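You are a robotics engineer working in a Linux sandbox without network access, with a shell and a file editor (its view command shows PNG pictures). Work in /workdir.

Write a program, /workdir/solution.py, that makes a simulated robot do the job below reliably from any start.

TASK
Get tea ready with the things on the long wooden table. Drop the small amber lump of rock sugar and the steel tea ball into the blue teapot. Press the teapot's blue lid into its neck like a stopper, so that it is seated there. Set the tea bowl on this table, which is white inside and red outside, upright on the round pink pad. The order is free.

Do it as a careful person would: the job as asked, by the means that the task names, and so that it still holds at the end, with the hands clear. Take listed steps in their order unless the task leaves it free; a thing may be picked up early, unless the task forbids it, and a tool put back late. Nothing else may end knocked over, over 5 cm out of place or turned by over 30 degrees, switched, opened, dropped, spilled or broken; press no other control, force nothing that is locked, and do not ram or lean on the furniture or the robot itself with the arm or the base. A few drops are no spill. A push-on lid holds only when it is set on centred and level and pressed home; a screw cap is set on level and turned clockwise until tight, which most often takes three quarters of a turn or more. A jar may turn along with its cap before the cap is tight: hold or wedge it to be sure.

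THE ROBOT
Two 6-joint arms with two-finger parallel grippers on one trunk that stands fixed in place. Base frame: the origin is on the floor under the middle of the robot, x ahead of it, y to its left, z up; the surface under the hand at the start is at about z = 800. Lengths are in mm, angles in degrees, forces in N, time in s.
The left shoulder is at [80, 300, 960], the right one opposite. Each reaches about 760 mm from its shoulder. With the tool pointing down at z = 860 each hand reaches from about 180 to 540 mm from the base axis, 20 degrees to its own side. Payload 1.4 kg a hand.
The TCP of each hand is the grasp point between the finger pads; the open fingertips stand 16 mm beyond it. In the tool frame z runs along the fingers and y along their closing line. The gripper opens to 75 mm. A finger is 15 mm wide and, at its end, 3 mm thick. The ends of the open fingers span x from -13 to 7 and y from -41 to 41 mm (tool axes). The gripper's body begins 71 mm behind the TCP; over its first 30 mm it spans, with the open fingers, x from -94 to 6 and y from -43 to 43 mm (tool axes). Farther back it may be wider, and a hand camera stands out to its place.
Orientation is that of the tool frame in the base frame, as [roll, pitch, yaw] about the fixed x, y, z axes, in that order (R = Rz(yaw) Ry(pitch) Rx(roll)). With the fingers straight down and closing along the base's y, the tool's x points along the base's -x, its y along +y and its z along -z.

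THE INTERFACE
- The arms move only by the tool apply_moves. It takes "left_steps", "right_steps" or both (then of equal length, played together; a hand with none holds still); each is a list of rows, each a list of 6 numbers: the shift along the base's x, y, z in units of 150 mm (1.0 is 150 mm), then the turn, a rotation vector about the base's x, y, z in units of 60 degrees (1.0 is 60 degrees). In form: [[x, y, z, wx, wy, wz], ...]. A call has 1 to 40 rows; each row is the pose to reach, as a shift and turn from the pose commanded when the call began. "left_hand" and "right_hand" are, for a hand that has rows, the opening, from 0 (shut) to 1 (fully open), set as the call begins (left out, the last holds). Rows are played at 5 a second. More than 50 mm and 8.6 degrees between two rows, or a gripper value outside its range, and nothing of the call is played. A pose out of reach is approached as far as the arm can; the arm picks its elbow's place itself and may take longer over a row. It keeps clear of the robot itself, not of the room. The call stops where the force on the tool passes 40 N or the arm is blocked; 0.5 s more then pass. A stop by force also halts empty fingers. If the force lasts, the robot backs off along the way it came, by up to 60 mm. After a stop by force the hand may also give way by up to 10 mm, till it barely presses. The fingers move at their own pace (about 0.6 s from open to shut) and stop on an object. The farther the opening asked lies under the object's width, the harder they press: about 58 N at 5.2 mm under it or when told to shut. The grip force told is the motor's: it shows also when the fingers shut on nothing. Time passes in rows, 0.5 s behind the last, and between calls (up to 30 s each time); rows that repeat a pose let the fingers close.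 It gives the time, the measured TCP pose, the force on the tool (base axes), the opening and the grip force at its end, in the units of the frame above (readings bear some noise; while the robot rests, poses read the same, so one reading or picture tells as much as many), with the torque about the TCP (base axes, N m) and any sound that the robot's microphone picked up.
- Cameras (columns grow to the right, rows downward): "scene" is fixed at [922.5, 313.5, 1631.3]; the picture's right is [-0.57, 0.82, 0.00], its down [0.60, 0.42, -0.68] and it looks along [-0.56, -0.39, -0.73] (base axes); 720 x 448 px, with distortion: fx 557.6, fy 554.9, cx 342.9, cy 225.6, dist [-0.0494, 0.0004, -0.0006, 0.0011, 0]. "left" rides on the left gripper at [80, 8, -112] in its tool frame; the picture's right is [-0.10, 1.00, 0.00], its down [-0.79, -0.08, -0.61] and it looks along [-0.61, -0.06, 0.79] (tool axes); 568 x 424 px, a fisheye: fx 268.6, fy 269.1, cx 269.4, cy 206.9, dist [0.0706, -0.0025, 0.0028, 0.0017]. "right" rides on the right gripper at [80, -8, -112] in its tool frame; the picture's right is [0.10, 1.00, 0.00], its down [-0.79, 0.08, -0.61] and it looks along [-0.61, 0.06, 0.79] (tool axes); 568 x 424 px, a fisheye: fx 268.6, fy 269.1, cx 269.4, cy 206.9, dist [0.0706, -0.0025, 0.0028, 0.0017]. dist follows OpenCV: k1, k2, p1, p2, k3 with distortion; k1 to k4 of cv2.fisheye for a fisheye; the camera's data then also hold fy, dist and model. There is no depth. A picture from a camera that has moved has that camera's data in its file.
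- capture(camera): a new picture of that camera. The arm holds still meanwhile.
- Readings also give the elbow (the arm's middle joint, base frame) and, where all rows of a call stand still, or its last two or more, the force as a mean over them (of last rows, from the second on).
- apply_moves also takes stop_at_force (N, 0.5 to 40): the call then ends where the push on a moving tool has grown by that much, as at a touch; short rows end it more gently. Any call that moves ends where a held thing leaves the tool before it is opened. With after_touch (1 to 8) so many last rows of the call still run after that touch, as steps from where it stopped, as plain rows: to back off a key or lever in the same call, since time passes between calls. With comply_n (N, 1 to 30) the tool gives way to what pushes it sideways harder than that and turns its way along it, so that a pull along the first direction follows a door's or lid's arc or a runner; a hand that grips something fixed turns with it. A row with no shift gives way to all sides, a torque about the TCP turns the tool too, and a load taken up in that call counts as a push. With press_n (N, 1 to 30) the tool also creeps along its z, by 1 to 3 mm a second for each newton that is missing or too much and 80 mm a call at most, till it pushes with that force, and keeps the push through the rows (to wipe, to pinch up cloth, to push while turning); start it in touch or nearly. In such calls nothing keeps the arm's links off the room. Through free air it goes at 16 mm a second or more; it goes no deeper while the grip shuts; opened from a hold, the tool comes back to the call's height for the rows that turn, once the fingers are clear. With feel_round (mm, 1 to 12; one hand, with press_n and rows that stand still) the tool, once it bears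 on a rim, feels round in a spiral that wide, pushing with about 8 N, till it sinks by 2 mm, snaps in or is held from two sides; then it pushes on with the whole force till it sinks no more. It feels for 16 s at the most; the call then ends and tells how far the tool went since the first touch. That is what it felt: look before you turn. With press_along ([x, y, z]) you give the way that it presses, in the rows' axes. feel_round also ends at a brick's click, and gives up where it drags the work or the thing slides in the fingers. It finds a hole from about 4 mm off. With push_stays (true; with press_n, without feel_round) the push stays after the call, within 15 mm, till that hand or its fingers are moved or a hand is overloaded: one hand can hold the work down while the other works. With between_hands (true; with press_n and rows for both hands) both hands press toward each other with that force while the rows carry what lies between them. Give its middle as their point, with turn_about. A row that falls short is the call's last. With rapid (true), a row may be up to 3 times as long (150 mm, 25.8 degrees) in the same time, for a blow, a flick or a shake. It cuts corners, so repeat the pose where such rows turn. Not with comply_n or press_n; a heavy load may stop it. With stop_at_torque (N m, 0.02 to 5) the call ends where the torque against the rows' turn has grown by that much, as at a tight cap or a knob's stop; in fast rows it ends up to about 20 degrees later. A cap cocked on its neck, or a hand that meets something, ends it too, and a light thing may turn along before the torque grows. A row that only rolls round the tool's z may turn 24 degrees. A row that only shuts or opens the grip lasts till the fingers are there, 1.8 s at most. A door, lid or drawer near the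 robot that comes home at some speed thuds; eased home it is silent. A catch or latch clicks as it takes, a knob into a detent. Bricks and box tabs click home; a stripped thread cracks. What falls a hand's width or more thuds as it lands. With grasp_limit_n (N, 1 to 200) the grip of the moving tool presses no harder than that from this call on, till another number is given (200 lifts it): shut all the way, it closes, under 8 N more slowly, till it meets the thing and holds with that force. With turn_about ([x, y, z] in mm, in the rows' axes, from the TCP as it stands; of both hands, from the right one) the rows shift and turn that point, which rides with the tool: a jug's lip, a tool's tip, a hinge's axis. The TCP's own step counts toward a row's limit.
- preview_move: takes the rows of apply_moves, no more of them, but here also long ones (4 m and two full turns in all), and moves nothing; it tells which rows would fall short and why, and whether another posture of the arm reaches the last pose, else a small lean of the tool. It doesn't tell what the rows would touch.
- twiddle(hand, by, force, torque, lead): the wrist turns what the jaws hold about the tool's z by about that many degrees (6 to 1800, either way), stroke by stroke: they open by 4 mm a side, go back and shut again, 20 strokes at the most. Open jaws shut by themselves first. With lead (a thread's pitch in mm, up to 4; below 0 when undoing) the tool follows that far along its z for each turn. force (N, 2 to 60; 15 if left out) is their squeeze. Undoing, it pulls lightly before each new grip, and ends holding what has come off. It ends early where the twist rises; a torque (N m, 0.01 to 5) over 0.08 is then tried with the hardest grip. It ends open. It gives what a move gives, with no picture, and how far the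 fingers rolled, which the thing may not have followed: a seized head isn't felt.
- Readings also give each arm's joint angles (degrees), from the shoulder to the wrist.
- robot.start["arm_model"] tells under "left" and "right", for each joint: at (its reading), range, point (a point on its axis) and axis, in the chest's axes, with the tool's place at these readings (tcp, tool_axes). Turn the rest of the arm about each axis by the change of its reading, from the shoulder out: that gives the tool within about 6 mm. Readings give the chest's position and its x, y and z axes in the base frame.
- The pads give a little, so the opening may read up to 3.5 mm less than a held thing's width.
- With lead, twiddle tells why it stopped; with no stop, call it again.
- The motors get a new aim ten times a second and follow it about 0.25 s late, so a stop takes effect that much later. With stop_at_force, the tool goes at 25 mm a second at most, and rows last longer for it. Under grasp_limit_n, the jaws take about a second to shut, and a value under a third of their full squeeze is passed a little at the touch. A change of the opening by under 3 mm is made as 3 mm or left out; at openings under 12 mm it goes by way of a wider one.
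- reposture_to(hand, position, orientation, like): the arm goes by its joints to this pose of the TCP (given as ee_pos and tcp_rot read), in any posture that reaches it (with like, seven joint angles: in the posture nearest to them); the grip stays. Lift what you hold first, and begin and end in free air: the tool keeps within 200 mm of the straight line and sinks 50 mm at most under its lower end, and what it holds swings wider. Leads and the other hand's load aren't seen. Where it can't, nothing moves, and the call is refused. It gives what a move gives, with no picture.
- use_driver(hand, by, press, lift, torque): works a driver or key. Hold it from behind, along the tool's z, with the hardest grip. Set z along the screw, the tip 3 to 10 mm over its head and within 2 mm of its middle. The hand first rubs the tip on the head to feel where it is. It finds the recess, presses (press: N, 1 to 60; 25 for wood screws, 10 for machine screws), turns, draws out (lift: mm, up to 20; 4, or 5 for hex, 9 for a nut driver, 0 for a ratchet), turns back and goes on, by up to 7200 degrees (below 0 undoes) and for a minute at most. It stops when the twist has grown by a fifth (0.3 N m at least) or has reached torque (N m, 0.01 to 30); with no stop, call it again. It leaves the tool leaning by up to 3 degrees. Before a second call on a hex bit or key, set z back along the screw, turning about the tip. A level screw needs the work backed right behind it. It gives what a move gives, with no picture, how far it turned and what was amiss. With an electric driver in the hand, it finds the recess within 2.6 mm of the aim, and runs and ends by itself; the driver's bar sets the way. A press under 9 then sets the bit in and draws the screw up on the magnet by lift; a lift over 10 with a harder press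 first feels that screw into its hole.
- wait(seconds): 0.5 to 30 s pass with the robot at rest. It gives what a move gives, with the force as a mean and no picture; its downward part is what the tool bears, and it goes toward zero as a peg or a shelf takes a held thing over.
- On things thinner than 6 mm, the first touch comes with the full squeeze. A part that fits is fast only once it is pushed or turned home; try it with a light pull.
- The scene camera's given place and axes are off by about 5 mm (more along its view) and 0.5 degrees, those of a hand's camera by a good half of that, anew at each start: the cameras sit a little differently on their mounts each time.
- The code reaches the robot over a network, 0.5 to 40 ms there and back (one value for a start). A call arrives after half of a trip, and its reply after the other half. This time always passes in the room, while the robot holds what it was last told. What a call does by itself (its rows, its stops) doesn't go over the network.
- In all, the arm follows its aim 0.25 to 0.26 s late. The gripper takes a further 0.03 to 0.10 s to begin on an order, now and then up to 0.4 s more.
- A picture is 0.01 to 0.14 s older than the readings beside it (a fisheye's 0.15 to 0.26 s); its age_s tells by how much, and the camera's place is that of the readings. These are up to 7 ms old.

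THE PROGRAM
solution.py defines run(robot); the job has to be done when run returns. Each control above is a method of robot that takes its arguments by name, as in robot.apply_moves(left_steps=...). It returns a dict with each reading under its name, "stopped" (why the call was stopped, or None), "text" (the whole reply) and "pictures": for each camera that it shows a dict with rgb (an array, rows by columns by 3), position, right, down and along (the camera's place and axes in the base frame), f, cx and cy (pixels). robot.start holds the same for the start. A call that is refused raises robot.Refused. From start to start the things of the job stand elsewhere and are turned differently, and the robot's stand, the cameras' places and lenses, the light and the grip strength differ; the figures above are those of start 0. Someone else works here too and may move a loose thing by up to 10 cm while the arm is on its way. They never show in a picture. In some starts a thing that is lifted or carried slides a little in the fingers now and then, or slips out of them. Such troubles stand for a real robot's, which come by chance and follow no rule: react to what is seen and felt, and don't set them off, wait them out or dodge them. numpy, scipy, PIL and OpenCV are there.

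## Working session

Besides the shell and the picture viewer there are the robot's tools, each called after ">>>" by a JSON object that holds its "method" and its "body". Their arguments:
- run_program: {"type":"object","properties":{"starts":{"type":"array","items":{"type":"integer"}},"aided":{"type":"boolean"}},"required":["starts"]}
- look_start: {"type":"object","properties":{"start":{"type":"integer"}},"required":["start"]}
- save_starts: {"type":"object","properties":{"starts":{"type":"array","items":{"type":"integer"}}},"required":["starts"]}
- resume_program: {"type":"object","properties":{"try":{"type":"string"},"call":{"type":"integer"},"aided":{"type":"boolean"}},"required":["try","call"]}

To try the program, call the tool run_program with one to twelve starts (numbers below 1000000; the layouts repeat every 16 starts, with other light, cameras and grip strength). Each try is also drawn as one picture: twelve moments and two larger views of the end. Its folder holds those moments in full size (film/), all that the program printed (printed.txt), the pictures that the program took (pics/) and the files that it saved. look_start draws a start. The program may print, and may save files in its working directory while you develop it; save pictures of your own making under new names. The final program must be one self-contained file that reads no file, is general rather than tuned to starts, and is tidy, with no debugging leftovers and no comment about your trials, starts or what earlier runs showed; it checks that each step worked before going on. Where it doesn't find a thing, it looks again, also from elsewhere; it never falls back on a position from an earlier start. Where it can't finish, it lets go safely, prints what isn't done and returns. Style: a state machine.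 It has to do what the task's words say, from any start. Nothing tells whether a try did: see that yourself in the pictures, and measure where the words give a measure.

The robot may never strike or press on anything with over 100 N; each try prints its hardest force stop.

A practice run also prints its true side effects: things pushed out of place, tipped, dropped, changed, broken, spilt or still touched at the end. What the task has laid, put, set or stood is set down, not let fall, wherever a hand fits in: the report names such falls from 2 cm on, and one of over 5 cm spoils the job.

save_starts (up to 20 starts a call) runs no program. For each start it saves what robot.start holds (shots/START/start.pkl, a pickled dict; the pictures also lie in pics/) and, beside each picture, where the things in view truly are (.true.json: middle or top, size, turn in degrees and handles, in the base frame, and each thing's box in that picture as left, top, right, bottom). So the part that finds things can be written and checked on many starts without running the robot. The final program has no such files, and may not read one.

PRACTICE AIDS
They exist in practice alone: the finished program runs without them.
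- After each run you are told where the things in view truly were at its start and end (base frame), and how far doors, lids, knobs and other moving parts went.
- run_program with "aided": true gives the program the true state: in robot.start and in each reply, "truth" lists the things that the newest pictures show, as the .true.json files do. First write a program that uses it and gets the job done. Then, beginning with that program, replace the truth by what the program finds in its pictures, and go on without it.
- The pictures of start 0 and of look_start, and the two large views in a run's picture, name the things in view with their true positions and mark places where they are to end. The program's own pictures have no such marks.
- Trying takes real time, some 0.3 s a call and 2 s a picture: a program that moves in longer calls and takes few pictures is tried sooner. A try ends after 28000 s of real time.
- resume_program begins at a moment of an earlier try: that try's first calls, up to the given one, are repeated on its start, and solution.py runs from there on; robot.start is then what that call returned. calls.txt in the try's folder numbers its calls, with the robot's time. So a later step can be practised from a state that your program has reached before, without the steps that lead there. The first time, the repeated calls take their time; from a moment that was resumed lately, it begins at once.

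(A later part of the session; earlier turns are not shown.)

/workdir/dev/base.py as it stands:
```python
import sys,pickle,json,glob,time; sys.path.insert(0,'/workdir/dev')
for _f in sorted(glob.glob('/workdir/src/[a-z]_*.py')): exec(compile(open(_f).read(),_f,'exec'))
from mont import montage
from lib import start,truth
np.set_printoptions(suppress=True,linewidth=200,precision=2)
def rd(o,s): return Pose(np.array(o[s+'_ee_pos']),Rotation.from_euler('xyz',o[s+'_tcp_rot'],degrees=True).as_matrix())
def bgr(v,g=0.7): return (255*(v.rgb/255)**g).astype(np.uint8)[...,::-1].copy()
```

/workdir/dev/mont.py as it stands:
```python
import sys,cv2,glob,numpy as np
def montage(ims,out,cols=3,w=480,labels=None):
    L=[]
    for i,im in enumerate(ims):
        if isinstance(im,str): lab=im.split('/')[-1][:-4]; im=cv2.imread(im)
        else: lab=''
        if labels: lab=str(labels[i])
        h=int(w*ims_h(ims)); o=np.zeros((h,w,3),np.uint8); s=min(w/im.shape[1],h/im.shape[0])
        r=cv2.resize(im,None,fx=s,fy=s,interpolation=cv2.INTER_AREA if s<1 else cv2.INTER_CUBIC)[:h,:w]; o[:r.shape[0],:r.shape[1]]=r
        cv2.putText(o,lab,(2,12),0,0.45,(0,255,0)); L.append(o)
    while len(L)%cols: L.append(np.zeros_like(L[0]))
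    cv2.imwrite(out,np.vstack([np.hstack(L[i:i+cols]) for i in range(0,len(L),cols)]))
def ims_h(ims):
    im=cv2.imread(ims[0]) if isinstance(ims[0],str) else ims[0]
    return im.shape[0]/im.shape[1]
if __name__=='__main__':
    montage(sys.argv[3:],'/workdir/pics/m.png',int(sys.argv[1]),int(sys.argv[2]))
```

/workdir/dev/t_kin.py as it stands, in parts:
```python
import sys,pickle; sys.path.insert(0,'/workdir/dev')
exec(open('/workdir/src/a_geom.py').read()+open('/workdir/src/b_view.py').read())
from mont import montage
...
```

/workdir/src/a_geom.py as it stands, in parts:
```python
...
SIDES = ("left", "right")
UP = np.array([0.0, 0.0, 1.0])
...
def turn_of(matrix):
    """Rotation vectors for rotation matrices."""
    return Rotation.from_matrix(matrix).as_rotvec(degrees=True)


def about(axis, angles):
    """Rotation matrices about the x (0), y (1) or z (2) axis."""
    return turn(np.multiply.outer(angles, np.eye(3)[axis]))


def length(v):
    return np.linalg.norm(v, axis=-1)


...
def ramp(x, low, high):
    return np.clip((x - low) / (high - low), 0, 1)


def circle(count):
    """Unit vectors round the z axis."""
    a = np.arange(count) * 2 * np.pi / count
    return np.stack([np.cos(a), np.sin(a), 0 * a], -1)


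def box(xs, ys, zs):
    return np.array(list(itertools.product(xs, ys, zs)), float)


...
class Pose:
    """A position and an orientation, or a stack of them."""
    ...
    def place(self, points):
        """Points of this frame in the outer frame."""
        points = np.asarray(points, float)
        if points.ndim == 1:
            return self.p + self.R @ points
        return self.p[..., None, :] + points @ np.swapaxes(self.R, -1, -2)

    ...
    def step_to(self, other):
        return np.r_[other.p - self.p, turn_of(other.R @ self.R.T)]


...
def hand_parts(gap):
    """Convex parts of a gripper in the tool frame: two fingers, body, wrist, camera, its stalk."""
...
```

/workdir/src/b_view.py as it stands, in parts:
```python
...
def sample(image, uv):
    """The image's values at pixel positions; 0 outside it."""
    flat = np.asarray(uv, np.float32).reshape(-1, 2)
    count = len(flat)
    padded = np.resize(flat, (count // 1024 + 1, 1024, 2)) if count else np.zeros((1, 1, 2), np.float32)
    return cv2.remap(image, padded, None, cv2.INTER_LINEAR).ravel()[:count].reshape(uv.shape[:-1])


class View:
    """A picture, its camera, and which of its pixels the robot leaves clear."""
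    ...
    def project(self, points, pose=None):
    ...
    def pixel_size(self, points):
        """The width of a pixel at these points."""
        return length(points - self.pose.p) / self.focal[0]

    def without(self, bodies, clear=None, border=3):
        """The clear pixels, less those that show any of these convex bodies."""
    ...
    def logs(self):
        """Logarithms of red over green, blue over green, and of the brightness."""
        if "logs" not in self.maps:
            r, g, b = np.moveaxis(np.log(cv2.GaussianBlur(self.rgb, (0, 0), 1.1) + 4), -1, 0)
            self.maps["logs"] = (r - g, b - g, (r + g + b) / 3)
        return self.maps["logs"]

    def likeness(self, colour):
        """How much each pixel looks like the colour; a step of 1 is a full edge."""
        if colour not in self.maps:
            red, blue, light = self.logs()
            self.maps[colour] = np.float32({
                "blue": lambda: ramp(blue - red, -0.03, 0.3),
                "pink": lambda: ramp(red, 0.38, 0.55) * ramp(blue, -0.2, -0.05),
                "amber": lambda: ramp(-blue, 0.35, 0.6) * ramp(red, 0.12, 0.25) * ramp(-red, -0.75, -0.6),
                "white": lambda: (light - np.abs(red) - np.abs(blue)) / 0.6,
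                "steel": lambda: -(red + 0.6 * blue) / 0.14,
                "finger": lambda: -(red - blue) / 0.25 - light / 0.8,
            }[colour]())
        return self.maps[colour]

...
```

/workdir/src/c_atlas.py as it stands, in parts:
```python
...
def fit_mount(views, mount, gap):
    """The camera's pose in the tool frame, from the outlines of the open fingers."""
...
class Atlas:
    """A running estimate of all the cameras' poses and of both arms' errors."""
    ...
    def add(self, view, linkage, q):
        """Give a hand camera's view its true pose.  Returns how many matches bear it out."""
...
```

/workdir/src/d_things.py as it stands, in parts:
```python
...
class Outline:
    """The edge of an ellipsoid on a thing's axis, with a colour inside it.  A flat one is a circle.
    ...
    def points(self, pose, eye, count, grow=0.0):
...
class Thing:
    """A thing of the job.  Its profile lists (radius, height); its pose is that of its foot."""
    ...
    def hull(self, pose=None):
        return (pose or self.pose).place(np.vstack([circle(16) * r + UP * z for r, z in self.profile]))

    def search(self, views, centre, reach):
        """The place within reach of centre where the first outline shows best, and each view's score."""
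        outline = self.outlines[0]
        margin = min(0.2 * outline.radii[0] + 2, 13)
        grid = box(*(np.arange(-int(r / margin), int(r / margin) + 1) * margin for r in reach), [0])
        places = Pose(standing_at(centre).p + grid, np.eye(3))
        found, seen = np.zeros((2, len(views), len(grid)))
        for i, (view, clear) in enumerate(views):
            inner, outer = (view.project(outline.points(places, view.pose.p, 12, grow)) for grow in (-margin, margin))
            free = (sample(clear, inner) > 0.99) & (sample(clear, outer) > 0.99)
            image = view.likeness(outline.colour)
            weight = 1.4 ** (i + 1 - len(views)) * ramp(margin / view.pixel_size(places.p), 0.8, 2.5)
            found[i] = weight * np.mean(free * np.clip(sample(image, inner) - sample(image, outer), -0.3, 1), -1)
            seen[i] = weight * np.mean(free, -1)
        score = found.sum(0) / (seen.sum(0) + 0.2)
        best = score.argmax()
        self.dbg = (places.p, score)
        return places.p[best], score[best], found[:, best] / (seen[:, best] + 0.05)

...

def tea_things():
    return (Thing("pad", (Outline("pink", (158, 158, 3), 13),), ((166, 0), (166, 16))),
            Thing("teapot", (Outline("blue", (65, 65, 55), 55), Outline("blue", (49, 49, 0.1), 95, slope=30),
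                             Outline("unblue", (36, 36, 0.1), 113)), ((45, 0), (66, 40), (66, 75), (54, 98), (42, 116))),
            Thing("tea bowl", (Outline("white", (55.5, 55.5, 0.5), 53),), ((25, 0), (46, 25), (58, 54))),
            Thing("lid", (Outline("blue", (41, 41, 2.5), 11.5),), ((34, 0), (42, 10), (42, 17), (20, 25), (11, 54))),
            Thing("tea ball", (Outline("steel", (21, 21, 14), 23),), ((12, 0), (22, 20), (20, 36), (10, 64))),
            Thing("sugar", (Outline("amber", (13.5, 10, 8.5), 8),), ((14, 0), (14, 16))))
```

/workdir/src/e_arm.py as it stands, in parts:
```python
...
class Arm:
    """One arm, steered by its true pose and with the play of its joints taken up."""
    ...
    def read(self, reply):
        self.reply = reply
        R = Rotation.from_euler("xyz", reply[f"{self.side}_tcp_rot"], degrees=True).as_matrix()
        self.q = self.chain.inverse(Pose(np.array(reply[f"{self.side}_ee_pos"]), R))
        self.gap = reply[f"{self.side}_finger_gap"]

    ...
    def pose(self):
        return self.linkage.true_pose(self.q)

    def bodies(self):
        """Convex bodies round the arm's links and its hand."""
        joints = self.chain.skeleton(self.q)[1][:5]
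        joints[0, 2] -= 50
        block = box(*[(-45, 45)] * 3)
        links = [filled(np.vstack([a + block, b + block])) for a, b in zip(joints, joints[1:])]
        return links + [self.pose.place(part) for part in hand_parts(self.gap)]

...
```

```bash
cd /workdir; python3 - <<'EOF'
p='/workdir/src/d_things.py'; s=open(p).read()
i=s.index('def tea_things')
s=s[:i]+'''def tea_things():
    return (Thing("pad", (Outline("pink", (160, 160, 3), 13),), ((167, 0), (167, 16))),
            Thing("teapot", (Outline("blue", (65, 65, 62), 56), Outline("blue", (47.8, 47.8, 0.1), 100, slope=30),
                             Outline("unblue", (34.6, 34.6, 0.1), 115.7)),
                  ((48, 0), (67, 35), (67, 78), (54, 100), (40, 117))),
            Thing("tea bowl", (Outline("white", (57, 57, 0.5), 52),), ((28, 0), (47, 25), (58, 53))),
            Thing("lid", (Outline("blue", (41, 41, 3.5), 12.5),), ((34, 0), (42, 9), (42, 17), (20, 25), (11, 54))),
            Thing("tea ball", (Outline("steel", (22, 22, 12.5), 20.5),), ((12, 0), (23, 20), (20, 36), (10, 64))),
            Thing("sugar", (Outline("amber", (13.5, 9.2, 7.8), 8),), ((14, 0), (14, 16))))


'''
open(p,'w').write(s)
EOF
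cat > dev/prep.py <<'EOF'
# registers the survey logs; caches view poses and masks
exec(open('/workdir/dev/base.py').read())
class Fake:
    def __init__(s,st): s.start=st
for run in sorted(glob.glob('/workdir/runs/01[12]_*')):
    L=pickle.load(open(run+'/log.pkl','rb')); st=L[0][2]; arms={s:Arm(Fake(st),s) for s in SIDES}
    items=[(0,s,View(st['pictures'][s]),arms[s].q) for s in SIDES]; t0=time.time()
    for i,(n,k,o) in enumerate(L):
        if n=='apply_moves':
            for a in arms.values(): a.read(o)
        if n=='capture': c=k['camera']; items.append((i,c,View(o['pictures'][c]),arms[c].q if c!='scene' else None))
    sc=items[-1][2]; sc.clear=sc.without(arms['left'].bodies()+arms['right'].bodies()); info=[]
    for s,a in arms.items():
        m0=a.linkage.mount; vs=[v for i,c,v,q in items if c==s]; a.linkage.mount=fit_mount(vs,m0,75); info.append(np.abs([a.linkage.mount.step_to(fit_mount([v],m0,75))[:3] for v in vs]).max().round(1))
    at=Atlas(sc,[arms[s].linkage for s in SIDES]); ns=[]
    for i,c,v,q in sorted(items[:-1],key=lambda it:(it[1],it[0]==0)):
        v.pose=arms[c].linkage.mount; v.clear=v.without(hand_parts(75)[:4]); ns.append(int(at.add(v,arms[c].linkage,q)))
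    print(run[-11:],ns,[float(x) for x in info],sc.given.step_to(sc.pose).round(1),'%.1fs'%(time.time()-t0),flush=True)
    pickle.dump([(i,c,v.pose.p,v.pose.R,v.clear>0) for i,c,v,q in items],open(run+'/views.pkl','wb'))
EOF
python3 dev/prep.py
```

```text
/011_start0 [279, 318, 211, 613, 687, 444] [0.9, 1.5] [-1.2 -1.5  2.4  0.2 -0.3 -0.3] 4.3s
011_start10 [365, 538, 58, 300, 234, 210] [0.7, 0.5] [ 1.3  7.8 -4.5  0.2 -0.2  0.7] 4.3s
011_start11 [465, 705, 200, 318, 415, 337] [1.0, 0.7] [-0.5  5.5  0.4  0.2 -0.6  0.7] 4.4s
011_start12 [262, 458, 298, 139, 281, 183] [1.3, 0.9] [ 0.2 -3.5  2.4  0.1  0.2  0.2] 3.6s
011_start13 [363, 410, 262, 599, 677, 251] [0.7, 0.9] [-0.5 -5.4 -1.5 -0.2  0.3 -0.4] 4.7s
/011_start3 [309, 251, 167, 285, 263, 253] [0.3, 0.6] [-2.   4.4  3.5  0.7 -0.  -0.4] 3.2s
/011_start4 [87, 282, 172, 475, 755, 363] [0.7, 0.4] [ 2.1 -1.2 -0.  -0.6 -0.2  0.3] 4.3s
/011_start5 [342, 336, 168, 256, 466, 244] [0.7, 1.2] [-0.1 -4.7  0.   0.2 -0.2 -0. ] 4.0s
/011_start6 [291, 403, 204, 318, 329, 212] [1.6, 1.2] [-2.9  2.3  0.5  0.   0.3  0.7] 4.9s
/011_start7 [273, 488, 162, 377, 408, 303] [1.0, 1.2] [ 0.7 -4.9 -1.5 -0.4  0.2 -0.6] 6.2s
/011_start8 [334, 217, 201, 236, 168, 170] [0.4, 1.0] [-0.7  4.1 -3.5  0.6 -0.5  0.3] 6.0s
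/011_start9 [425, 405, 188, 264, 232, 192] [1.3, 0.3] [ 3.5 -6.2 -4.3 -0.  -0.3 -0.7] 7.2s
012_start14 [299, 263, 247, 307, 233, 165] [1.0, 0.8] [ 1.8  7.1 -2.1  0.1 -0.9  0.5] 7.7s
012_start15 [130, 286, 181, 231, 305, 165] [0.7, 0.5] [ 0.   0.   1.2 -0.3  0.4  0.5] 5.8s
012_start17 [313, 508, 353, 657, 788, 213] [0.2, 0.6] [ 0.9  0.3 -2.7  0.5 -0.5  0.4] 5.8s
012_start18 [268, 303, 239, 485, 687, 230] [0.6, 0.7] [ 1.1  0.4 -2.3 -0.3 -0.   0.6] 6.6s
012_start20 [210, 374, 155, 357, 693, 355] [0.7, 0.8] [ 0.5 -0.8 -0.1  0.1 -0.5  0.2] 5.8s
012_start22 [399, 441, 160, 335, 318, 278] [0.8, 1.2] [-2.8  4.7  0.3  0.4  0.1  0.2] 4.3s
012_start23 [330, 502, 190, 303, 421, 247] [0.4, 0.8] [-2.9 -2.7  0.7 -0.2  0.4 -0.7] 4.2s
012_start26 [399, 413, 75, 300, 257, 276] [0.8, 0.8] [ 6.5  4.1  0.7  0.4 -0.  -0.2] 4.0s
012_start28 [269, 422, 402, 148, 324, 228] [1.4, 0.4] [ 1.5 -1.9 -0.8 -0.2 -0.1  0.1] 3.3s
012_start31 [222, 320, 167, 222, 319, 251] [0.5, 0.5] [-3.3  3.3  2.4  0.1  0.3  0. ] 3.5s
012_start41 [418, 198, 125, 212, 194, 194] [0.4, 0.5] [ 2.7 -3.  -1.9  0.  -0.  -1.1] 3.5s
012_start43 [475, 389, 53, 289, 233, 306] [0.5, 0.8] [1.4 8.6 4.2 0.5 0.2 0.5] 4.1s
```

```bash
cd /workdir; cat > dev/t_find.py <<'EOF'
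exec(open('/workdir/dev/base.py').read())
NAMES=['quilted pot pad','teapot','tea bowl','teapot lid','filled tea ball','rock sugar lump']
def load(run):
    L=pickle.load(open(run+'/log.pkl','rb')); V=[]
    for i,c,p,R,cl in pickle.load(open(run+'/views.pkl','rb')):
        v=View(L[i][2]['pictures'][c]); v.pose=Pose(p,R); v.clear=np.float32(cl); v.tag=f'{i}{c[0]}'; V.append(v)
    T={}
    for n,k,o in L:
        for t in o.get('truth',[]): T[t['name']]=t
    return V,T
if __name__=='__main__':
  for run in sorted(glob.glob('/workdir/runs/01[12]_*')):
    V,T=load(run); V=V[2:]; things=tea_things(); line=run[-7:]; t0=time.time()
    for th,n in zip(things,NAMES):
        others=[t.hull() for t in things[1:] if t.pose is not None]
        M=[(v,v.without(others)) for v in V]
        p,sc,each=th.search(M,(560,0),(340,560)); c=np.array(T[n]['centre'])
        g,s=th.dbg; false=s[length(g[:,:2]-c[:2])>max(30,th.outlines[0].radii[0]*.7)].max()
        A=[m for m,e in zip(M,each) if e>0.6*sc]
        best=max((th.fit(A,Pose(p,about(2,y)),[6,6,1e-3,1e-3,1e-3,30 if n[0]=='r' else 1e-3],8) for y in ((0,60,120) if n[0]=='r' else (0,))),key=lambda r:r[1])
        th.pose=best[0]; e=(th.pose.p-c)[:2]
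        line+=' | %.2f/%.2f %d %3.0f %3.0f %.2f'%(sc,false,len(A),*e,best[1])
        if n[0]=='r': line+=' %4.0f'%((turn_of(th.pose.R)[2]-T[n]['yaw']+90)%180-90)
    print(line,'%.1fs'%(time.time()-t0),flush=True)
EOF
python3 dev/t_find.py
```

```text
_start0 | 0.71/0.17 3  -9  -3 0.55 | 0.44/0.26 4  -4   2 0.58 | 0.88/0.42 5  -3   0 0.90 | 0.86/0.35 5  -5  -1 0.81 | 0.83/0.43 4  -3  -0 0.65 | 0.64/0.06 3  -2  -1 0.89   -2 2.5s
start10 | 0.71/0.18 4 -12   6 0.28 | 0.57/0.29 5   3  -4 0.63 | 0.85/0.36 3   3  -1 0.95 | 0.84/0.22 5   4  -0 0.78 | 0.72/0.43 4   1   0 0.65 | 0.55/0.00 4   2   1 0.83   -7 2.1s
start11 | 0.68/0.21 5 -14  -0 0.20 | 0.51/0.34 4   1  -4 0.58 | 0.81/0.43 3   1  -2 0.89 | 0.85/0.28 5   3  -2 0.68 | 0.81/0.47 3  -1   2 0.60 | 0.55/0.03 2  -1   2 0.88    4 2.2s
start12 | 0.79/0.17 4   0  -4 0.64 | 0.47/0.32 5   4  -6 0.60 | 0.82/0.43 5   4  -1 0.88 | 0.88/0.28 5   3  -2 0.77 | 0.83/0.40 4   5  -2 0.55 | 0.79/0.01 3   5  -2 0.83   -4 2.8s
start13 | 0.74/0.16 3   3  -2 0.55 | 0.41/0.24 4   5  -4 0.44 | 0.78/0.43 3   6   2 0.93 | 0.83/0.43 3   4  -0 0.70 | 0.81/0.45 5   7   1 0.70 | 0.74/0.03 4   8  -0 0.78   -7 2.8s
_start3 | 0.76/0.24 5  -6  -0 0.54 | 0.48/0.27 4  -2  -5 0.58 | 0.88/0.44 3  -3  -1 0.94 | 0.86/0.27 5  -1  -1 0.77 | 0.70/0.60 4  -2   1 0.50 | 0.74/0.05 3  -2   0 0.79   -3 1.8s
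_start4 | 0.73/0.16 4  -1  -2 0.56 | 0.44/0.30 4   1  -6 0.53 | 0.87/0.46 3   1  -0 0.93 | 0.81/0.31 3   0  -1 0.67 | 0.79/0.55 5   2  -1 0.57 | 0.74/0.07 5   4  -2 0.78    6 1.9s
_start5 | 0.72/0.24 3 -11  -1 0.56 | 0.46/0.27 5  -6  -2 0.55 | 0.81/0.40 3  -7   3 0.89 | 0.84/0.31 5  -7  -0 0.77 | 0.84/0.43 4  -3   4 0.58 | 0.51/0.05 4  -4   3 0.83   -2 1.7s
_start6 | 0.71/0.22 4  -8  -1 0.51 | 0.40/0.25 4  -4  -5 0.61 | 0.80/0.36 3  -4  -1 0.93 | 0.85/0.33 4  -3  -1 0.79 | 0.86/0.42 3  -5  -1 0.74 | 0.67/0.02 4  -4   1 0.82   -7 2.7s
_start7 | 0.76/0.22 4  -1  -1 0.45 | 0.41/0.27 5   4  -2 0.56 | 0.79/0.41 3   3   2 0.90 | 0.84/0.28 5   2   0 0.76 | 0.80/0.38 3   4   4 0.70 | 0.74/0.09 3   4   3 0.83    1 3.1s
_start8 | 0.73/0.19 3   1   1 0.49 | 0.50/0.29 5   5  -2 0.52 | 0.77/0.43 5   5   2 0.87 | 0.88/0.33 5   6   2 0.68 | 0.80/0.50 5   4   3 0.47 | 0.59/0.00 3   6   3 0.80   -0 2.4s
_start9 | 0.72/0.17 5   8  -8 0.56 | 0.47/0.31 4  10  -7 0.60 | 0.65/0.45 3  11  -1 0.91 | 0.86/0.28 4   8  -4 0.78 | 0.73/0.47 3  13  -1 0.72 | 0.25/0.06 2  14  -4 0.78   -2 2.0s
start14 | 0.75/0.21 3   2   5 0.57 | 0.53/0.29 4   5   7 0.60 | 0.83/0.43 5   6   1 0.95 | 0.86/0.34 5   9   3 0.78 | 0.86/0.48 3   4   1 0.64 | 0.74/0.09 4   2   4 0.84   -2 2.0s
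start15 | 0.71/0.18 5 -16   3 0.21 | 0.47/0.29 5   1  -1 0.59 | 0.81/0.62 3  -0   2 0.96 | 0.83/0.43 5   3   3 0.80 | 0.74/0.48 3  -2   4 0.57 | 0.65/0.02 2  -2   3 0.85   -3 1.7s
start17 | 0.67/0.21 3  -1  -1 0.46 | 0.46/0.29 5   2  -5 0.56 | 0.72/0.51 5   1  -1 0.89 | 0.86/0.31 4   3  -2 0.73 | 0.82/0.43 5   1  -0 0.59 | 0.77/0.10 4   1   0 0.76   -8 1.9s
start18 | 0.80/0.16 4  -0   2 0.57 | 0.38/0.29 5   3   5 0.60 | 0.76/0.52 4   4   1 0.96 | 0.84/0.29 5   3   1 0.73 | 0.61/0.39 3   4   1 0.50 | 0.66/0.08 5   3   0 0.88   -2 2.3s
start20 | 0.71/0.16 4  -2  -0 0.61 | 0.46/0.28 5   2  -5 0.50 | 0.73/0.40 3   2  -0 0.87 | 0.67/0.30 3   2  -1 0.58 | 0.79/0.43 5   2  -1 0.58 | 0.72/0.04 4   2  -2 0.77   -8 2.4s
start22 | 0.77/0.20 4  -6   3 0.52 | 0.43/0.32 4  -5  -2 0.56 | 0.78/0.49 3  -5   0 0.86 | 0.83/0.26 4  -0  -1 0.77 | 0.77/0.45 3  -6   4 0.69 | 0.58/0.07 4  -5   6 0.85  -10 2.1s
start23 | 0.78/0.19 5 -13 -11 0.24 | 0.50/0.26 5   5  -4 0.48 | 0.81/0.42 3   4   1 0.88 | 0.84/0.34 5   1  -2 0.71 | 0.76/0.44 3   7   1 0.59 | 0.72/0.02 3   6   1 0.82   -0 2.6s
start26 | 0.77/0.20 4  -2   3 0.61 | 0.55/0.37 4   1  -3 0.63 | 0.87/0.42 3   2   0 0.90 | 0.85/0.31 5   4   2 0.78 | 0.74/0.41 4  -0   1 0.62 | 0.66/0.03 5   0   3 0.80   -6 2.5s
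start28 | 0.79/0.18 4   2  -3 0.63 | 0.52/0.30 4   5  -5 0.61 | 0.85/0.45 5   5  -1 0.91 | 0.92/0.29 5   4  -2 0.79 | 0.84/0.40 4   6  -1 0.58 | 0.76/0.00 3   7  -0 0.84   -4 1.9s
start31 | 0.81/0.17 4  -2   4 0.46 | 0.49/0.26 5  -1  -2 0.57 | 0.73/0.41 3  -1   0 0.94 | 0.90/0.27 5   2   2 0.81 | 0.84/0.37 2  -3   2 0.62 | 0.78/0.12 3  -3   2 0.81   -5 2.1s
start41 | 0.72/0.17 5   8  -7 0.54 | 0.52/0.31 4  10  -7 0.60 | 0.70/0.41 3  10  -1 0.92 | 0.86/0.30 5   8  -3 0.78 | 0.76/0.40 3  12  -2 0.58 | 0.48/0.03 3  13  -3 0.81    0 2.1s
start43 | 0.78/0.22 4  -7   2 0.54 | 0.47/0.26 4  -3  -4 0.57 | 0.88/0.32 3  -4  -2 0.89 | 0.86/0.32 5  -1  -0 0.75 | 0.76/0.46 3  -6   1 0.59 | 0.60/0.05 3  -7   1 0.83    1 2.0s
```

```bash
cd /workdir; python3 - <<'EOF'
p='/workdir/src/d_things.py'; s=open(p).read()
s=s.replace('''            found[i] = weight * np.mean(free * np.clip(sample(image, inner) - sample(image, outer), -0.3, 1), -1)
            seen[i] = weight * np.mean(free, -1)
''','''            fall = free * np.clip(sample(image, inner) - sample(image, outer), -0.3, 1)
            usual = fall.sum(-1, keepdims=True) / (free.sum(-1, keepdims=True) + 1e-6)
            one_sided = length((fall - free * usual) @ circle(12)) / 12
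            found[i], seen[i] = weight * (fall.mean(-1) - one_sided), weight * free.mean(-1)
''')
s=s.replace('''            Thing("tea ball", (Outline("steel", (22, 22, 12.5), 20.5),), ((12, 0), (23, 20), (20, 36), (10, 64))),
            Thing("sugar", (Outline("amber", (13.5, 9.2, 7.8), 8),), ((14, 0), (14, 16))))''','''            Thing("sugar", (Outline("amber", (13.5, 9.2, 7.8), 8),), ((14, 0), (14, 16))),
            Thing("tea ball", (Outline("steel", (22, 22, 12.5), 20.5),), ((12, 0), (23, 20), (20, 36), (10, 64))))''')
open(p,'w').write(s)
p='/workdir/dev/t_find.py'; s=open(p).read()
s=s.replace("'filled tea ball','rock sugar lump'","'rock sugar lump','filled tea ball'").replace("else 1e-3],8)","else 1e-3],min(0.2*th.outlines[0].radii[0]+2,13))")
open(p,'w').write(s)
EOF
python3 dev/t_find.py
```

```text
_start0 | 0.66/0.10 3  -8  -3 0.52 | 0.28/0.17 4  -4   2 0.58 | 0.84/0.40 5  -3   0 0.89 | 0.82/0.26 4  -5  -1 0.85 | 0.59/0.05 3  -2  -1 0.90   -2 | 0.79/0.27 4  -3   0 0.65 3.5s
start10 | 0.54/0.11 3  -1   1 0.52 | 0.40/0.16 5   3  -4 0.61 | 0.82/0.26 3   3  -1 0.97 | 0.81/0.16 5   4  -0 0.79 | 0.45/0.00 4   2   2 0.82   -6 | 0.67/0.25 3   1   0 0.71 2.6s
start11 | 0.51/0.16 3  -2  -0 0.52 | 0.35/0.21 2   1  -3 0.58 | 0.77/0.32 3   0  -1 0.83 | 0.79/0.31 5   3  -2 0.68 | 0.37/0.03 3  -1   2 0.79    0 | 0.78/0.43 3  -1   2 0.63 2.0s
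start12 | 0.73/0.09 4   1  -4 0.69 | 0.32/0.21 5   4  -6 0.61 | 0.78/0.32 5   4  -1 0.95 | 0.83/0.20 5   4  -2 0.76 | 0.65/0.01 4   5  -2 0.83   -3 | 0.80/0.28 4   5  -2 0.55 2.2s
start13 | 0.69/0.09 3   3  -2 0.56 | 0.26/0.12 4   5  -4 0.46 | 0.69/0.42 3   6   2 0.95 | 0.79/0.43 4   4  -0 0.73 | 0.64/0.02 3   8  -0 0.84  -10 | 0.76/0.30 5   7   1 0.68 1.8s
_start3 | 0.61/0.15 5  -6  -0 0.52 | 0.31/0.14 4  -2  -5 0.56 | 0.87/0.39 3  -3  -1 0.95 | 0.83/0.24 4  -1  -1 0.78 | 0.64/0.04 3  -2   0 0.80   -2 | 0.58/0.53 4  -2   1 0.54 3.5s
_start4 | 0.64/0.09 4  -1  -2 0.54 | 0.32/0.18 4   1  -6 0.51 | 0.86/0.35 3   1  -0 0.93 | 0.75/0.19 2   0  -1 0.75 | 0.65/0.04 5   3  -2 0.84    2 | 0.73/0.51 5   2  -1 0.55 2.9s
_start5 | 0.60/0.16 3 -11  -1 0.56 | 0.35/0.13 5  -6  -2 0.57 | 0.72/0.35 3  -7   3 0.88 | 0.78/0.28 4  -7  -0 0.84 | 0.40/0.04 3  -4   3 0.87   -2 | 0.82/0.30 4  -3   4 0.59 3.0s
_start6 | 0.53/0.15 5  -8  -1 0.51 | 0.26/0.10 3  -4  -4 0.67 | 0.72/0.30 3  -4  -1 0.94 | 0.82/0.23 4  -3  -1 0.81 | 0.58/0.01 4  -4   1 0.85   -7 | 0.84/0.27 3  -5  -1 0.80 2.2s
_start7 | 0.72/0.12 3  -0  -1 0.46 | 0.25/0.11 4   3  -1 0.56 | 0.71/0.38 3   3   2 0.86 | 0.79/0.14 5   2   0 0.79 | 0.71/0.07 3   4   3 0.87   -0 | 0.78/0.23 3   5   4 0.68 2.9s
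_start8 | 0.63/0.14 3   1   1 0.59 | 0.39/0.17 3   6  -1 0.53 | 0.70/0.35 5   5   2 0.89 | 0.84/0.26 4   6   2 0.69 | 0.48/0.00 2   6   3 0.79   -1 | 0.74/0.37 5   4   3 0.50 3.6s
_start9 | 0.56/0.12 5   9  -8 0.56 | 0.34/0.17 4  10  -7 0.59 | 0.53/0.35 3  11  -1 0.92 | 0.82/0.18 4   8  -4 0.78 | 0.14/0.06 1  22   4 0.53  -35 | 0.68/0.36 3  13  -1 0.76 3.1s
start14 | 0.70/0.10 3   2   5 0.62 | 0.38/0.16 3   6   6 0.60 | 0.79/0.33 5   6   1 0.95 | 0.83/0.33 5   9   3 0.80 | 0.68/0.06 4   2   4 0.87   -3 | 0.85/0.37 3   4   1 0.62 2.6s
start15 | 0.53/0.12 5  -2   5 0.47 | 0.30/0.14 4   1  -0 0.57 | 0.76/0.62 3  -0   2 0.95 | 0.79/0.29 4   3   3 0.86 | 0.60/0.02 2  -2   3 0.86   -5 | 0.69/0.45 3  -2   4 0.60 2.5s
start17 | 0.51/0.14 3  -1  -0 0.42 | 0.31/0.15 5   2  -5 0.58 | 0.63/0.41 5   1  -1 0.93 | 0.83/0.26 4   3  -2 0.76 | 0.69/0.09 4   1   0 0.77   -9 | 0.78/0.33 5   1  -0 0.57 2.4s
start18 | 0.74/0.09 4  -0   2 0.58 | 0.25/0.17 4   4   5 0.59 | 0.63/0.47 4   4   1 0.97 | 0.77/0.21 4   3   1 0.78 | 0.54/0.07 4   3   1 0.85   -0 | 0.50/0.28 3   4   1 0.55 2.7s
start20 | 0.59/0.10 4  -2  -0 0.63 | 0.31/0.15 5   2  -5 0.47 | 0.68/0.28 3   2  -0 0.90 | 0.56/0.29 3   2  -1 0.62 | 0.64/0.03 5   2  -2 0.79   -7 | 0.74/0.32 5   2  -1 0.60 2.5s
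start22 | 0.66/0.13 4  -6   3 0.46 | 0.30/0.15 2  -5  -0 0.56 | 0.72/0.42 3  -5   0 0.88 | 0.81/0.22 4  -0  -1 0.75 | 0.45/0.04 4  -5   6 0.80  -11 | 0.70/0.42 3  -6   4 0.70 2.3s
start23 | 0.67/0.11 5  -1  -4 0.48 | 0.33/0.15 4   4  -3 0.48 | 0.74/0.34 3   4   1 0.84 | 0.79/0.32 4   1  -2 0.74 | 0.65/0.01 2   6   1 0.85   -0 | 0.71/0.38 3   7   1 0.59 2.7s
start26 | 0.66/0.12 3  -1   3 0.55 | 0.37/0.22 4   1  -3 0.61 | 0.85/0.37 3   2   0 0.88 | 0.82/0.30 5   4   2 0.77 | 0.56/0.03 5   0   3 0.81   -6 | 0.68/0.33 4  -0   1 0.63 2.6s
start28 | 0.73/0.09 4   2  -3 0.60 | 0.39/0.16 3   6  -5 0.61 | 0.81/0.35 5   5  -1 0.92 | 0.91/0.16 5   4  -2 0.77 | 0.65/0.00 3   7  -0 0.83   -4 | 0.83/0.39 4   6  -1 0.62 2.4s
start31 | 0.73/0.09 4  -3   3 0.49 | 0.36/0.15 3  -2  -2 0.51 | 0.65/0.35 3  -1   0 0.93 | 0.89/0.18 5   2   2 0.82 | 0.73/0.09 3  -3   2 0.79   -4 | 0.82/0.33 2  -3   2 0.68 1.7s
start41 | 0.56/0.11 5   7  -6 0.55 | 0.38/0.16 4  10  -7 0.62 | 0.58/0.30 3  10  -1 0.92 | 0.82/0.19 4   8  -3 0.86 | 0.36/0.03 1  13  -2 0.85    9 | 0.72/0.28 3  12  -2 0.57 1.9s
start43 | 0.67/0.10 4  -7   2 0.60 | 0.28/0.14 4  -3  -4 0.57 | 0.87/0.21 3  -4  -2 0.89 | 0.81/0.32 4  -1  -0 0.74 | 0.40/0.03 3  -7   1 0.76    2 | 0.73/0.36 3  -6   1 0.55 2.3s
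```

```bash
cd /workdir; python3 - <<'EOF'
p='/workdir/src/d_things.py'; s=open(p).read()
i=s.index("            fall = free * np.clip"); j=s.index("        score = found.sum")
s=s[:i]+'''            fall = np.clip(sample(image, inner) - sample(image, outer), -0.3, 1)
            found[i], seen[i] = weight * np.mean(free * fall, -1), weight * np.mean(free, -1)
'''+s[j:]
open(p,'w').write(s)
EOF
cat > dev/t_false.py <<'EOF'
__name__='x'; exec(open('/workdir/dev/t_find.py').read())
ims=[];labs=[]
for run,which,true in (('011_start3',5,0),('011_start4',5,0),('011_start11',5,0),('012_start15',2,0),('011_start9',4,1),('012_start18',5,1)):
    V,T=load('/workdir/runs/'+run); V=V[2:]; things=tea_things()
    for k,(th,n) in enumerate(zip(things,NAMES)):
        M=[(v,v.without([t.hull() for t in things[1:] if t.pose is not None])) for v in V]
        p,sc,each=th.search(M,(560,0),(340,560)); th.pose=Pose(p,np.eye(3))
        if k==which:
            g,s=th.dbg; s=s*(length(g-p)>40); f=p if true else g[s.argmax()]; print(run,f,s.max(),each)
            for v,cl in M:
                im=bgr(v); im[cl==0]//=2; uv=v.project(th.outlines[0].points(Pose(f,np.eye(3)),v.pose.p,24))
                for u in uv: cv2.circle(im,tuple(int(x) for x in u),1,(0,255,0),-1)
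                c=uv.mean(0); z=2 if which!=2 else 1; ims.append(cv2.warpAffine(im,np.array([[z,0,110-z*c[0]],[0,z,90-z*c[1]]]),(220,180))); labs.append(run[4:]+' '+v.tag)
            break
montage(ims,'/workdir/pics/m.png',5,260,labs)
EOF
rm -f pics/m.png; python3 dev/t_false.py
```

```text
011_start3 [496.   12.8 800. ] 0.6331877820356444 [0.79 0.8  0.63 0.18 0.93]
011_start4 [ 592.  -249.6  800. ] 0.4859571328918312 [0.8  0.86 0.83 0.7  0.77]
011_start11 [496.  -76.8 800. ] 0.4933872864959598 [0.81 0.   0.73 0.09 0.9 ]
012_start15 [ 222. -390.  800.] 0.6212168745696545 [0.73 0.   0.78 0.   0.91]
011_start9 [494.2 376.  800. ] 0.047006353804277715 [0.24 0.   0.09 0.11 0.4 ]
012_start18 [297.6  76.8 800. ] 0.38849408279603986 [0.52 0.   0.8  0.   0.57]
```

View /workdir/pics/m.png

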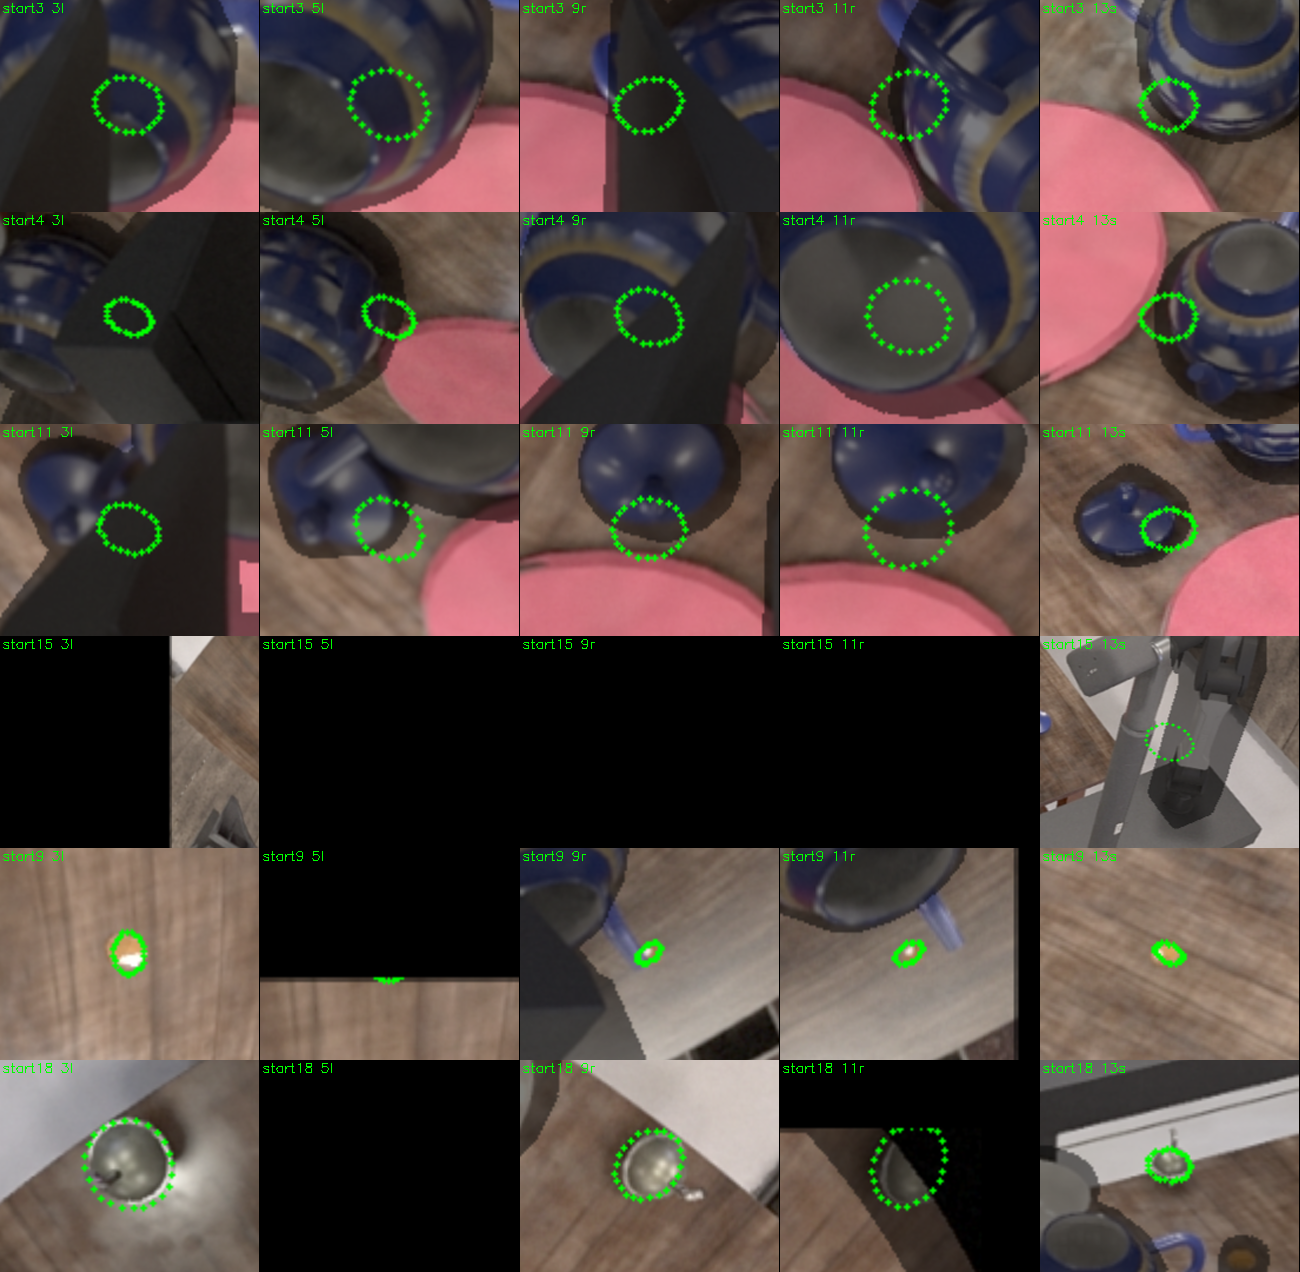

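```bash
cd /workdir; cat > dev/t_col.py <<'EOF'
__name__='x'; exec(open('/workdir/dev/t_find.py').read())
rows=[]
for run in sorted(glob.glob('/workdir/runs/01[12]_*')):
    V,T=load(run); V=V[2:]; things=tea_things()
    for th,n in zip(things,NAMES):
        M=[(v,v.without([t.hull() for t in things[1:] if t.pose is not None])) for v in V]
        p,sc,each=th.search(M,T[n]['centre'],(25,25)); th.pose=Pose(p,np.eye(3))
    for v in V:
        cl=v.without([t.hull() for t in things]); g=box(np.arange(280,700,10),np.arange(-300,300,10),[800]); uv=v.project(g); ok=sample(cl,uv)>.99
        r=[np.median(sample(m,uv[ok])) for m in v.logs()]
        for th,rad in ((things[5],11),(things[4],3)):
            uv=v.project(th.pose.place(circle(12)*rad+UP*th.outlines[0].height)); c2=v.without([t.hull() for t in things[1:] if t is not th])
            r+=[np.median(sample(m,uv)) if (sample(c2,uv)>.99).all() and v.pixel_size(th.pose.p)<2.2 else np.nan for m in v.logs()]
        rows.append(r)
R=np.array(rows); pc=lambda x:np.nanpercentile(x,[1,10,50,90,99])
for n,k in (('wood',0),('ball',3),('sugar',6)):
    print(n,'red',pc(R[:,k]),'blue',pc(R[:,k+1]),'light',pc(R[:,k+2]),'steel',pc(R[:,k]+.6*R[:,k+1]))
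    if k: D=R[:,k:k+3]-R[:,:3]; print('  rel','red',pc(D[:,0]),'blue',pc(D[:,1]),'light',pc(D[:,2]),'steel',pc(D[:,0]+.6*D[:,1]))
EOF
python3 dev/t_col.py
```

```text
wood red [0.04 0.14 0.23 0.27 0.29] blue [-0.26 -0.24 -0.2  -0.14 -0.02] light [3.98 4.11 4.27 4.48 4.97] steel [-0.01  0.06  0.11  0.14  0.16]
ball red [-0.07 -0.    0.02  0.06  0.08] blue [-0.21 -0.19 -0.16 -0.12 -0.07] light [4.11 4.26 4.49 4.71 4.83] steel [-0.14 -0.1  -0.07 -0.05 -0.03]
  rel red [-0.23 -0.22 -0.21 -0.19 -0.12] blue [-0.03 -0.    0.04  0.07  0.09] light [-0.15  0.04  0.23  0.48  0.57] steel [-0.2  -0.2  -0.18 -0.17 -0.13]
sugar red [0.23 0.35 0.41 0.44 0.48] blue [-0.94 -0.91 -0.84 -0.76 -0.35] light [4.29 4.36 4.54 4.76 5.06] steel [-0.2  -0.15 -0.1  -0.05  0.04]
  rel red [-0.01  0.14  0.18  0.2   0.28] blue [-0.75 -0.71 -0.65 -0.57 -0.15] light [0.06 0.12 0.28 0.49 0.72] steel [-0.27 -0.24 -0.2  -0.17 -0.1 ]
```

```bash
cd /workdir; python3 - <<'EOF'
p='/workdir/src/b_view.py'; s=open(p).read()
s=s.replace('"steel": lambda: -(red + 0.6 * blue) / 0.14,','"steel": lambda: ramp(-red - 0.6 * blue, -0.13, 0.08),')
s=s.replace('ramp(-blue, 0.35, 0.6) * ramp(red, 0.12, 0.25)','ramp(-blue, 0.3, 0.55) * ramp(red, 0.08, 0.2)')
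s=s.replace('"white": lambda: (light - np.abs(red) - np.abs(blue)) / 0.6,','"white": lambda: np.maximum(light - np.abs(red) - np.abs(blue), 3.9) / 0.8,')
open(p,'w').write(s)
p='/workdir/src/d_things.py'; s=open(p).read()
s=s.replace("""        margin = min(0.2 * outline.radii[0] + 2, 13)
        grid = box(*(np.arange(-int(r / margin), int(r / margin) + 1) * margin for r in reach), [0])
""","""        margin = min(0.15 * outline.radii[0] + 4.5, 15)
        step = 0.7 * margin
        grid = box(*(np.arange(-int(r / step), int(r / step) + 1) * step for r in reach), [0])
""").replace("ramp(margin / view.pixel_size(places.p), 0.8, 2.5)","ramp(margin / view.pixel_size(places.p), 1.2, 3.5)")
open(p,'w').write(s)
p='/workdir/dev/t_find.py'; s=open(p).read()
s=s.replace("(560,0),(340,560)","(570,0),(325,560)")
open(p,'w').write(s)
EOF
python3 dev/t_find.py
```

```text
_start0 | 0.78/0.17 3  -9  -3 0.51 | 0.48/0.31 4  -4   2 0.59 | 0.86/0.41 5  -3   0 0.90 | 0.88/0.37 5  -5  -1 0.81 | 0.75/0.13 3  -2  -1 0.88   -1 | 0.68/0.18 4  -3   0 0.65 3.6s
start10 | 0.74/0.17 3  -1   1 0.52 | 0.54/0.33 5   2  -4 0.61 | 0.82/0.24 3   3  -1 0.95 | 0.85/0.25 5   4  -0 0.79 | 0.82/0.03 5   2   2 0.83   -8 | 0.56/0.14 3   1   0 0.68 3.7s
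start11 | 0.71/0.24 5  -2   0 0.59 | 0.55/0.38 4   1  -4 0.57 | 0.79/0.29 3   1  -2 0.80 | 0.85/0.28 5   3  -2 0.71 | 0.64/0.13 4  -1   2 0.70    5 | 0.60/0.13 3  -0   2 0.63 2.2s
start12 | 0.83/0.17 4   1  -4 0.71 | 0.49/0.31 5   4  -6 0.61 | 0.80/0.37 5   4  -1 0.94 | 0.90/0.32 5   4  -2 0.80 | 0.83/0.04 4   5  -2 0.86   -3 | 0.58/0.09 4   5  -2 0.59 2.1s
start13 | 0.83/0.16 3   3  -2 0.53 | 0.48/0.30 4   5  -4 0.46 | 0.75/0.42 3   6   2 0.94 | 0.86/0.40 3   4  -0 0.76 | 0.91/0.08 4   8  -0 0.82   -9 | 0.63/0.17 5   7   1 0.76 2.4s
_start3 | 0.81/0.27 5  -6  -0 0.53 | 0.53/0.28 5  -2  -5 0.57 | 0.88/0.31 3  -3  -1 0.96 | 0.87/0.37 5  -1  -1 0.79 | 0.82/0.15 3  -2   0 0.82   -1 | 0.53/0.17 4  -2   1 0.60 2.4s
_start4 | 0.76/0.15 4  -1  -2 0.55 | 0.48/0.31 5   1  -5 0.52 | 0.86/0.29 3   1  -0 0.94 | 0.84/0.33 3   0  -1 0.66 | 0.83/0.17 5   4  -2 0.82    5 | 0.59/0.22 5   2  -1 0.51 2.5s
_start5 | 0.76/0.24 4 -11  -1 0.60 | 0.48/0.29 5  -6  -2 0.56 | 0.80/0.31 3  -7   2 0.87 | 0.87/0.34 5  -7  -0 0.76 | 0.66/0.11 4  -4   3 0.85   -2 | 0.70/0.20 4  -3   4 0.57 2.6s
_start6 | 0.74/0.23 4  -7  -1 0.52 | 0.43/0.28 4  -4  -5 0.62 | 0.82/0.31 3  -4  -1 0.93 | 0.86/0.35 4  -3  -1 0.79 | 0.79/0.12 4  -4   1 0.85   -7 | 0.63/0.17 3  -5  -0 0.71 2.4s
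_start7 | 0.85/0.23 5  -1  -1 0.49 | 0.45/0.26 4   3  -2 0.60 | 0.78/0.34 3   3   2 0.91 | 0.85/0.26 5   2   0 0.75 | 0.73/0.19 2   4   3 0.91    1 | 0.63/0.16 3   4   4 0.69 2.4s
_start8 | 0.81/0.19 4   1   1 0.54 | 0.51/0.31 5   5  -2 0.54 | 0.74/0.39 5   5   2 0.86 | 0.88/0.38 5   6   2 0.66 | 0.74/0.03 3   6   3 0.80   -0 | 0.57/0.21 5   4   3 0.53 2.8s
_start9 | 0.77/0.17 4   9  -8 0.54 | 0.49/0.31 3  10  -7 0.61 | 0.62/0.34 3  11  -1 0.91 | 0.87/0.36 4   8  -4 0.80 | 0.45/0.10 1  14  -4 0.93   -4 | 0.56/0.23 3  13  -1 0.68 2.7s
start14 | 0.82/0.21 3   1   5 0.55 | 0.48/0.30 4   5   7 0.59 | 0.82/0.39 5   6   1 0.96 | 0.87/0.35 5   9   3 0.77 | 0.84/0.17 4   2   4 0.86   -3 | 0.65/0.17 3   4   1 0.70 3.2s
start15 | 0.79/0.20 4  -1   5 0.47 | 0.47/0.29 5   1  -1 0.58 | 0.82/0.52 3  -0   2 0.93 | 0.82/0.46 4   3   3 0.84 | 0.72/0.07 2  -2   3 0.85   -2 | 0.57/0.26 3  -2   4 0.58 3.0s
start17 | 0.75/0.20 3  -1  -0 0.43 | 0.44/0.35 5   2  -5 0.58 | 0.74/0.48 5   1  -1 0.91 | 0.85/0.28 4   3  -2 0.73 | 0.87/0.14 4   1   0 0.80   -8 | 0.63/0.15 5   1  -0 0.62 2.3s
start18 | 0.87/0.22 4  -0   1 0.57 | 0.40/0.31 5   3   5 0.59 | 0.75/0.42 5   4   1 0.95 | 0.84/0.26 5   4   1 0.76 | 0.77/0.11 5   3   1 0.84   -1 | 0.44/0.14 3   4   1 0.52 2.2s
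start20 | 0.74/0.17 4  -2  -1 0.63 | 0.46/0.29 5   2  -5 0.50 | 0.68/0.28 3   2  -0 0.90 | 0.68/0.45 3   2  -1 0.61 | 0.84/0.07 4   2  -2 0.77   -2 | 0.61/0.26 5   2  -1 0.62 2.8s
start22 | 0.78/0.23 4  -7   4 0.51 | 0.46/0.32 4  -5  -2 0.55 | 0.77/0.37 3  -5   0 0.89 | 0.85/0.34 4  -0  -1 0.73 | 0.74/0.14 4  -5   6 0.81  -10 | 0.63/0.20 3  -6   4 0.69 3.7s
start23 | 0.81/0.21 3  -1  -4 0.42 | 0.52/0.33 5   5  -4 0.48 | 0.80/0.33 3   4   1 0.85 | 0.85/0.35 5   1  -2 0.70 | 0.81/0.08 3   6   1 0.81   -2 | 0.58/0.17 3   7   1 0.61 5.1s
start26 | 0.84/0.20 3  -1   3 0.51 | 0.55/0.39 4   2  -2 0.58 | 0.86/0.29 3   2   0 0.92 | 0.85/0.31 5   4   2 0.78 | 0.77/0.11 5   0   3 0.83   -6 | 0.58/0.19 4  -0   1 0.60 3.6s
start28 | 0.83/0.17 4   2  -3 0.59 | 0.52/0.28 4   5  -5 0.61 | 0.84/0.44 5   5  -1 0.92 | 0.92/0.31 5   4  -2 0.75 | 0.83/0.03 5   7  -0 0.81   -1 | 0.62/0.14 4   6  -1 0.60 2.3s
start31 | 0.84/0.18 4  -2   4 0.46 | 0.52/0.27 4  -1  -2 0.56 | 0.76/0.35 3  -1   0 0.95 | 0.90/0.30 5   2   2 0.78 | 0.85/0.19 3  -3   2 0.77   -3 | 0.65/0.20 2  -3   2 0.67 2.7s
start41 | 0.76/0.17 5   7  -7 0.53 | 0.54/0.32 4  10  -7 0.61 | 0.65/0.38 3  10  -1 0.94 | 0.86/0.33 4   8  -3 0.84 | 0.59/0.09 3  13  -3 0.80   -1 | 0.62/0.26 3  12  -2 0.60 2.8s
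start43 | 0.79/0.21 4  -7   2 0.59 | 0.49/0.34 4  -3  -4 0.56 | 0.86/0.29 3  -4  -2 0.87 | 0.87/0.34 5  -1  -0 0.74 | 0.62/0.15 3  -7   2 0.78    3 | 0.61/0.17 3  -6   1 0.58 2.3s
```

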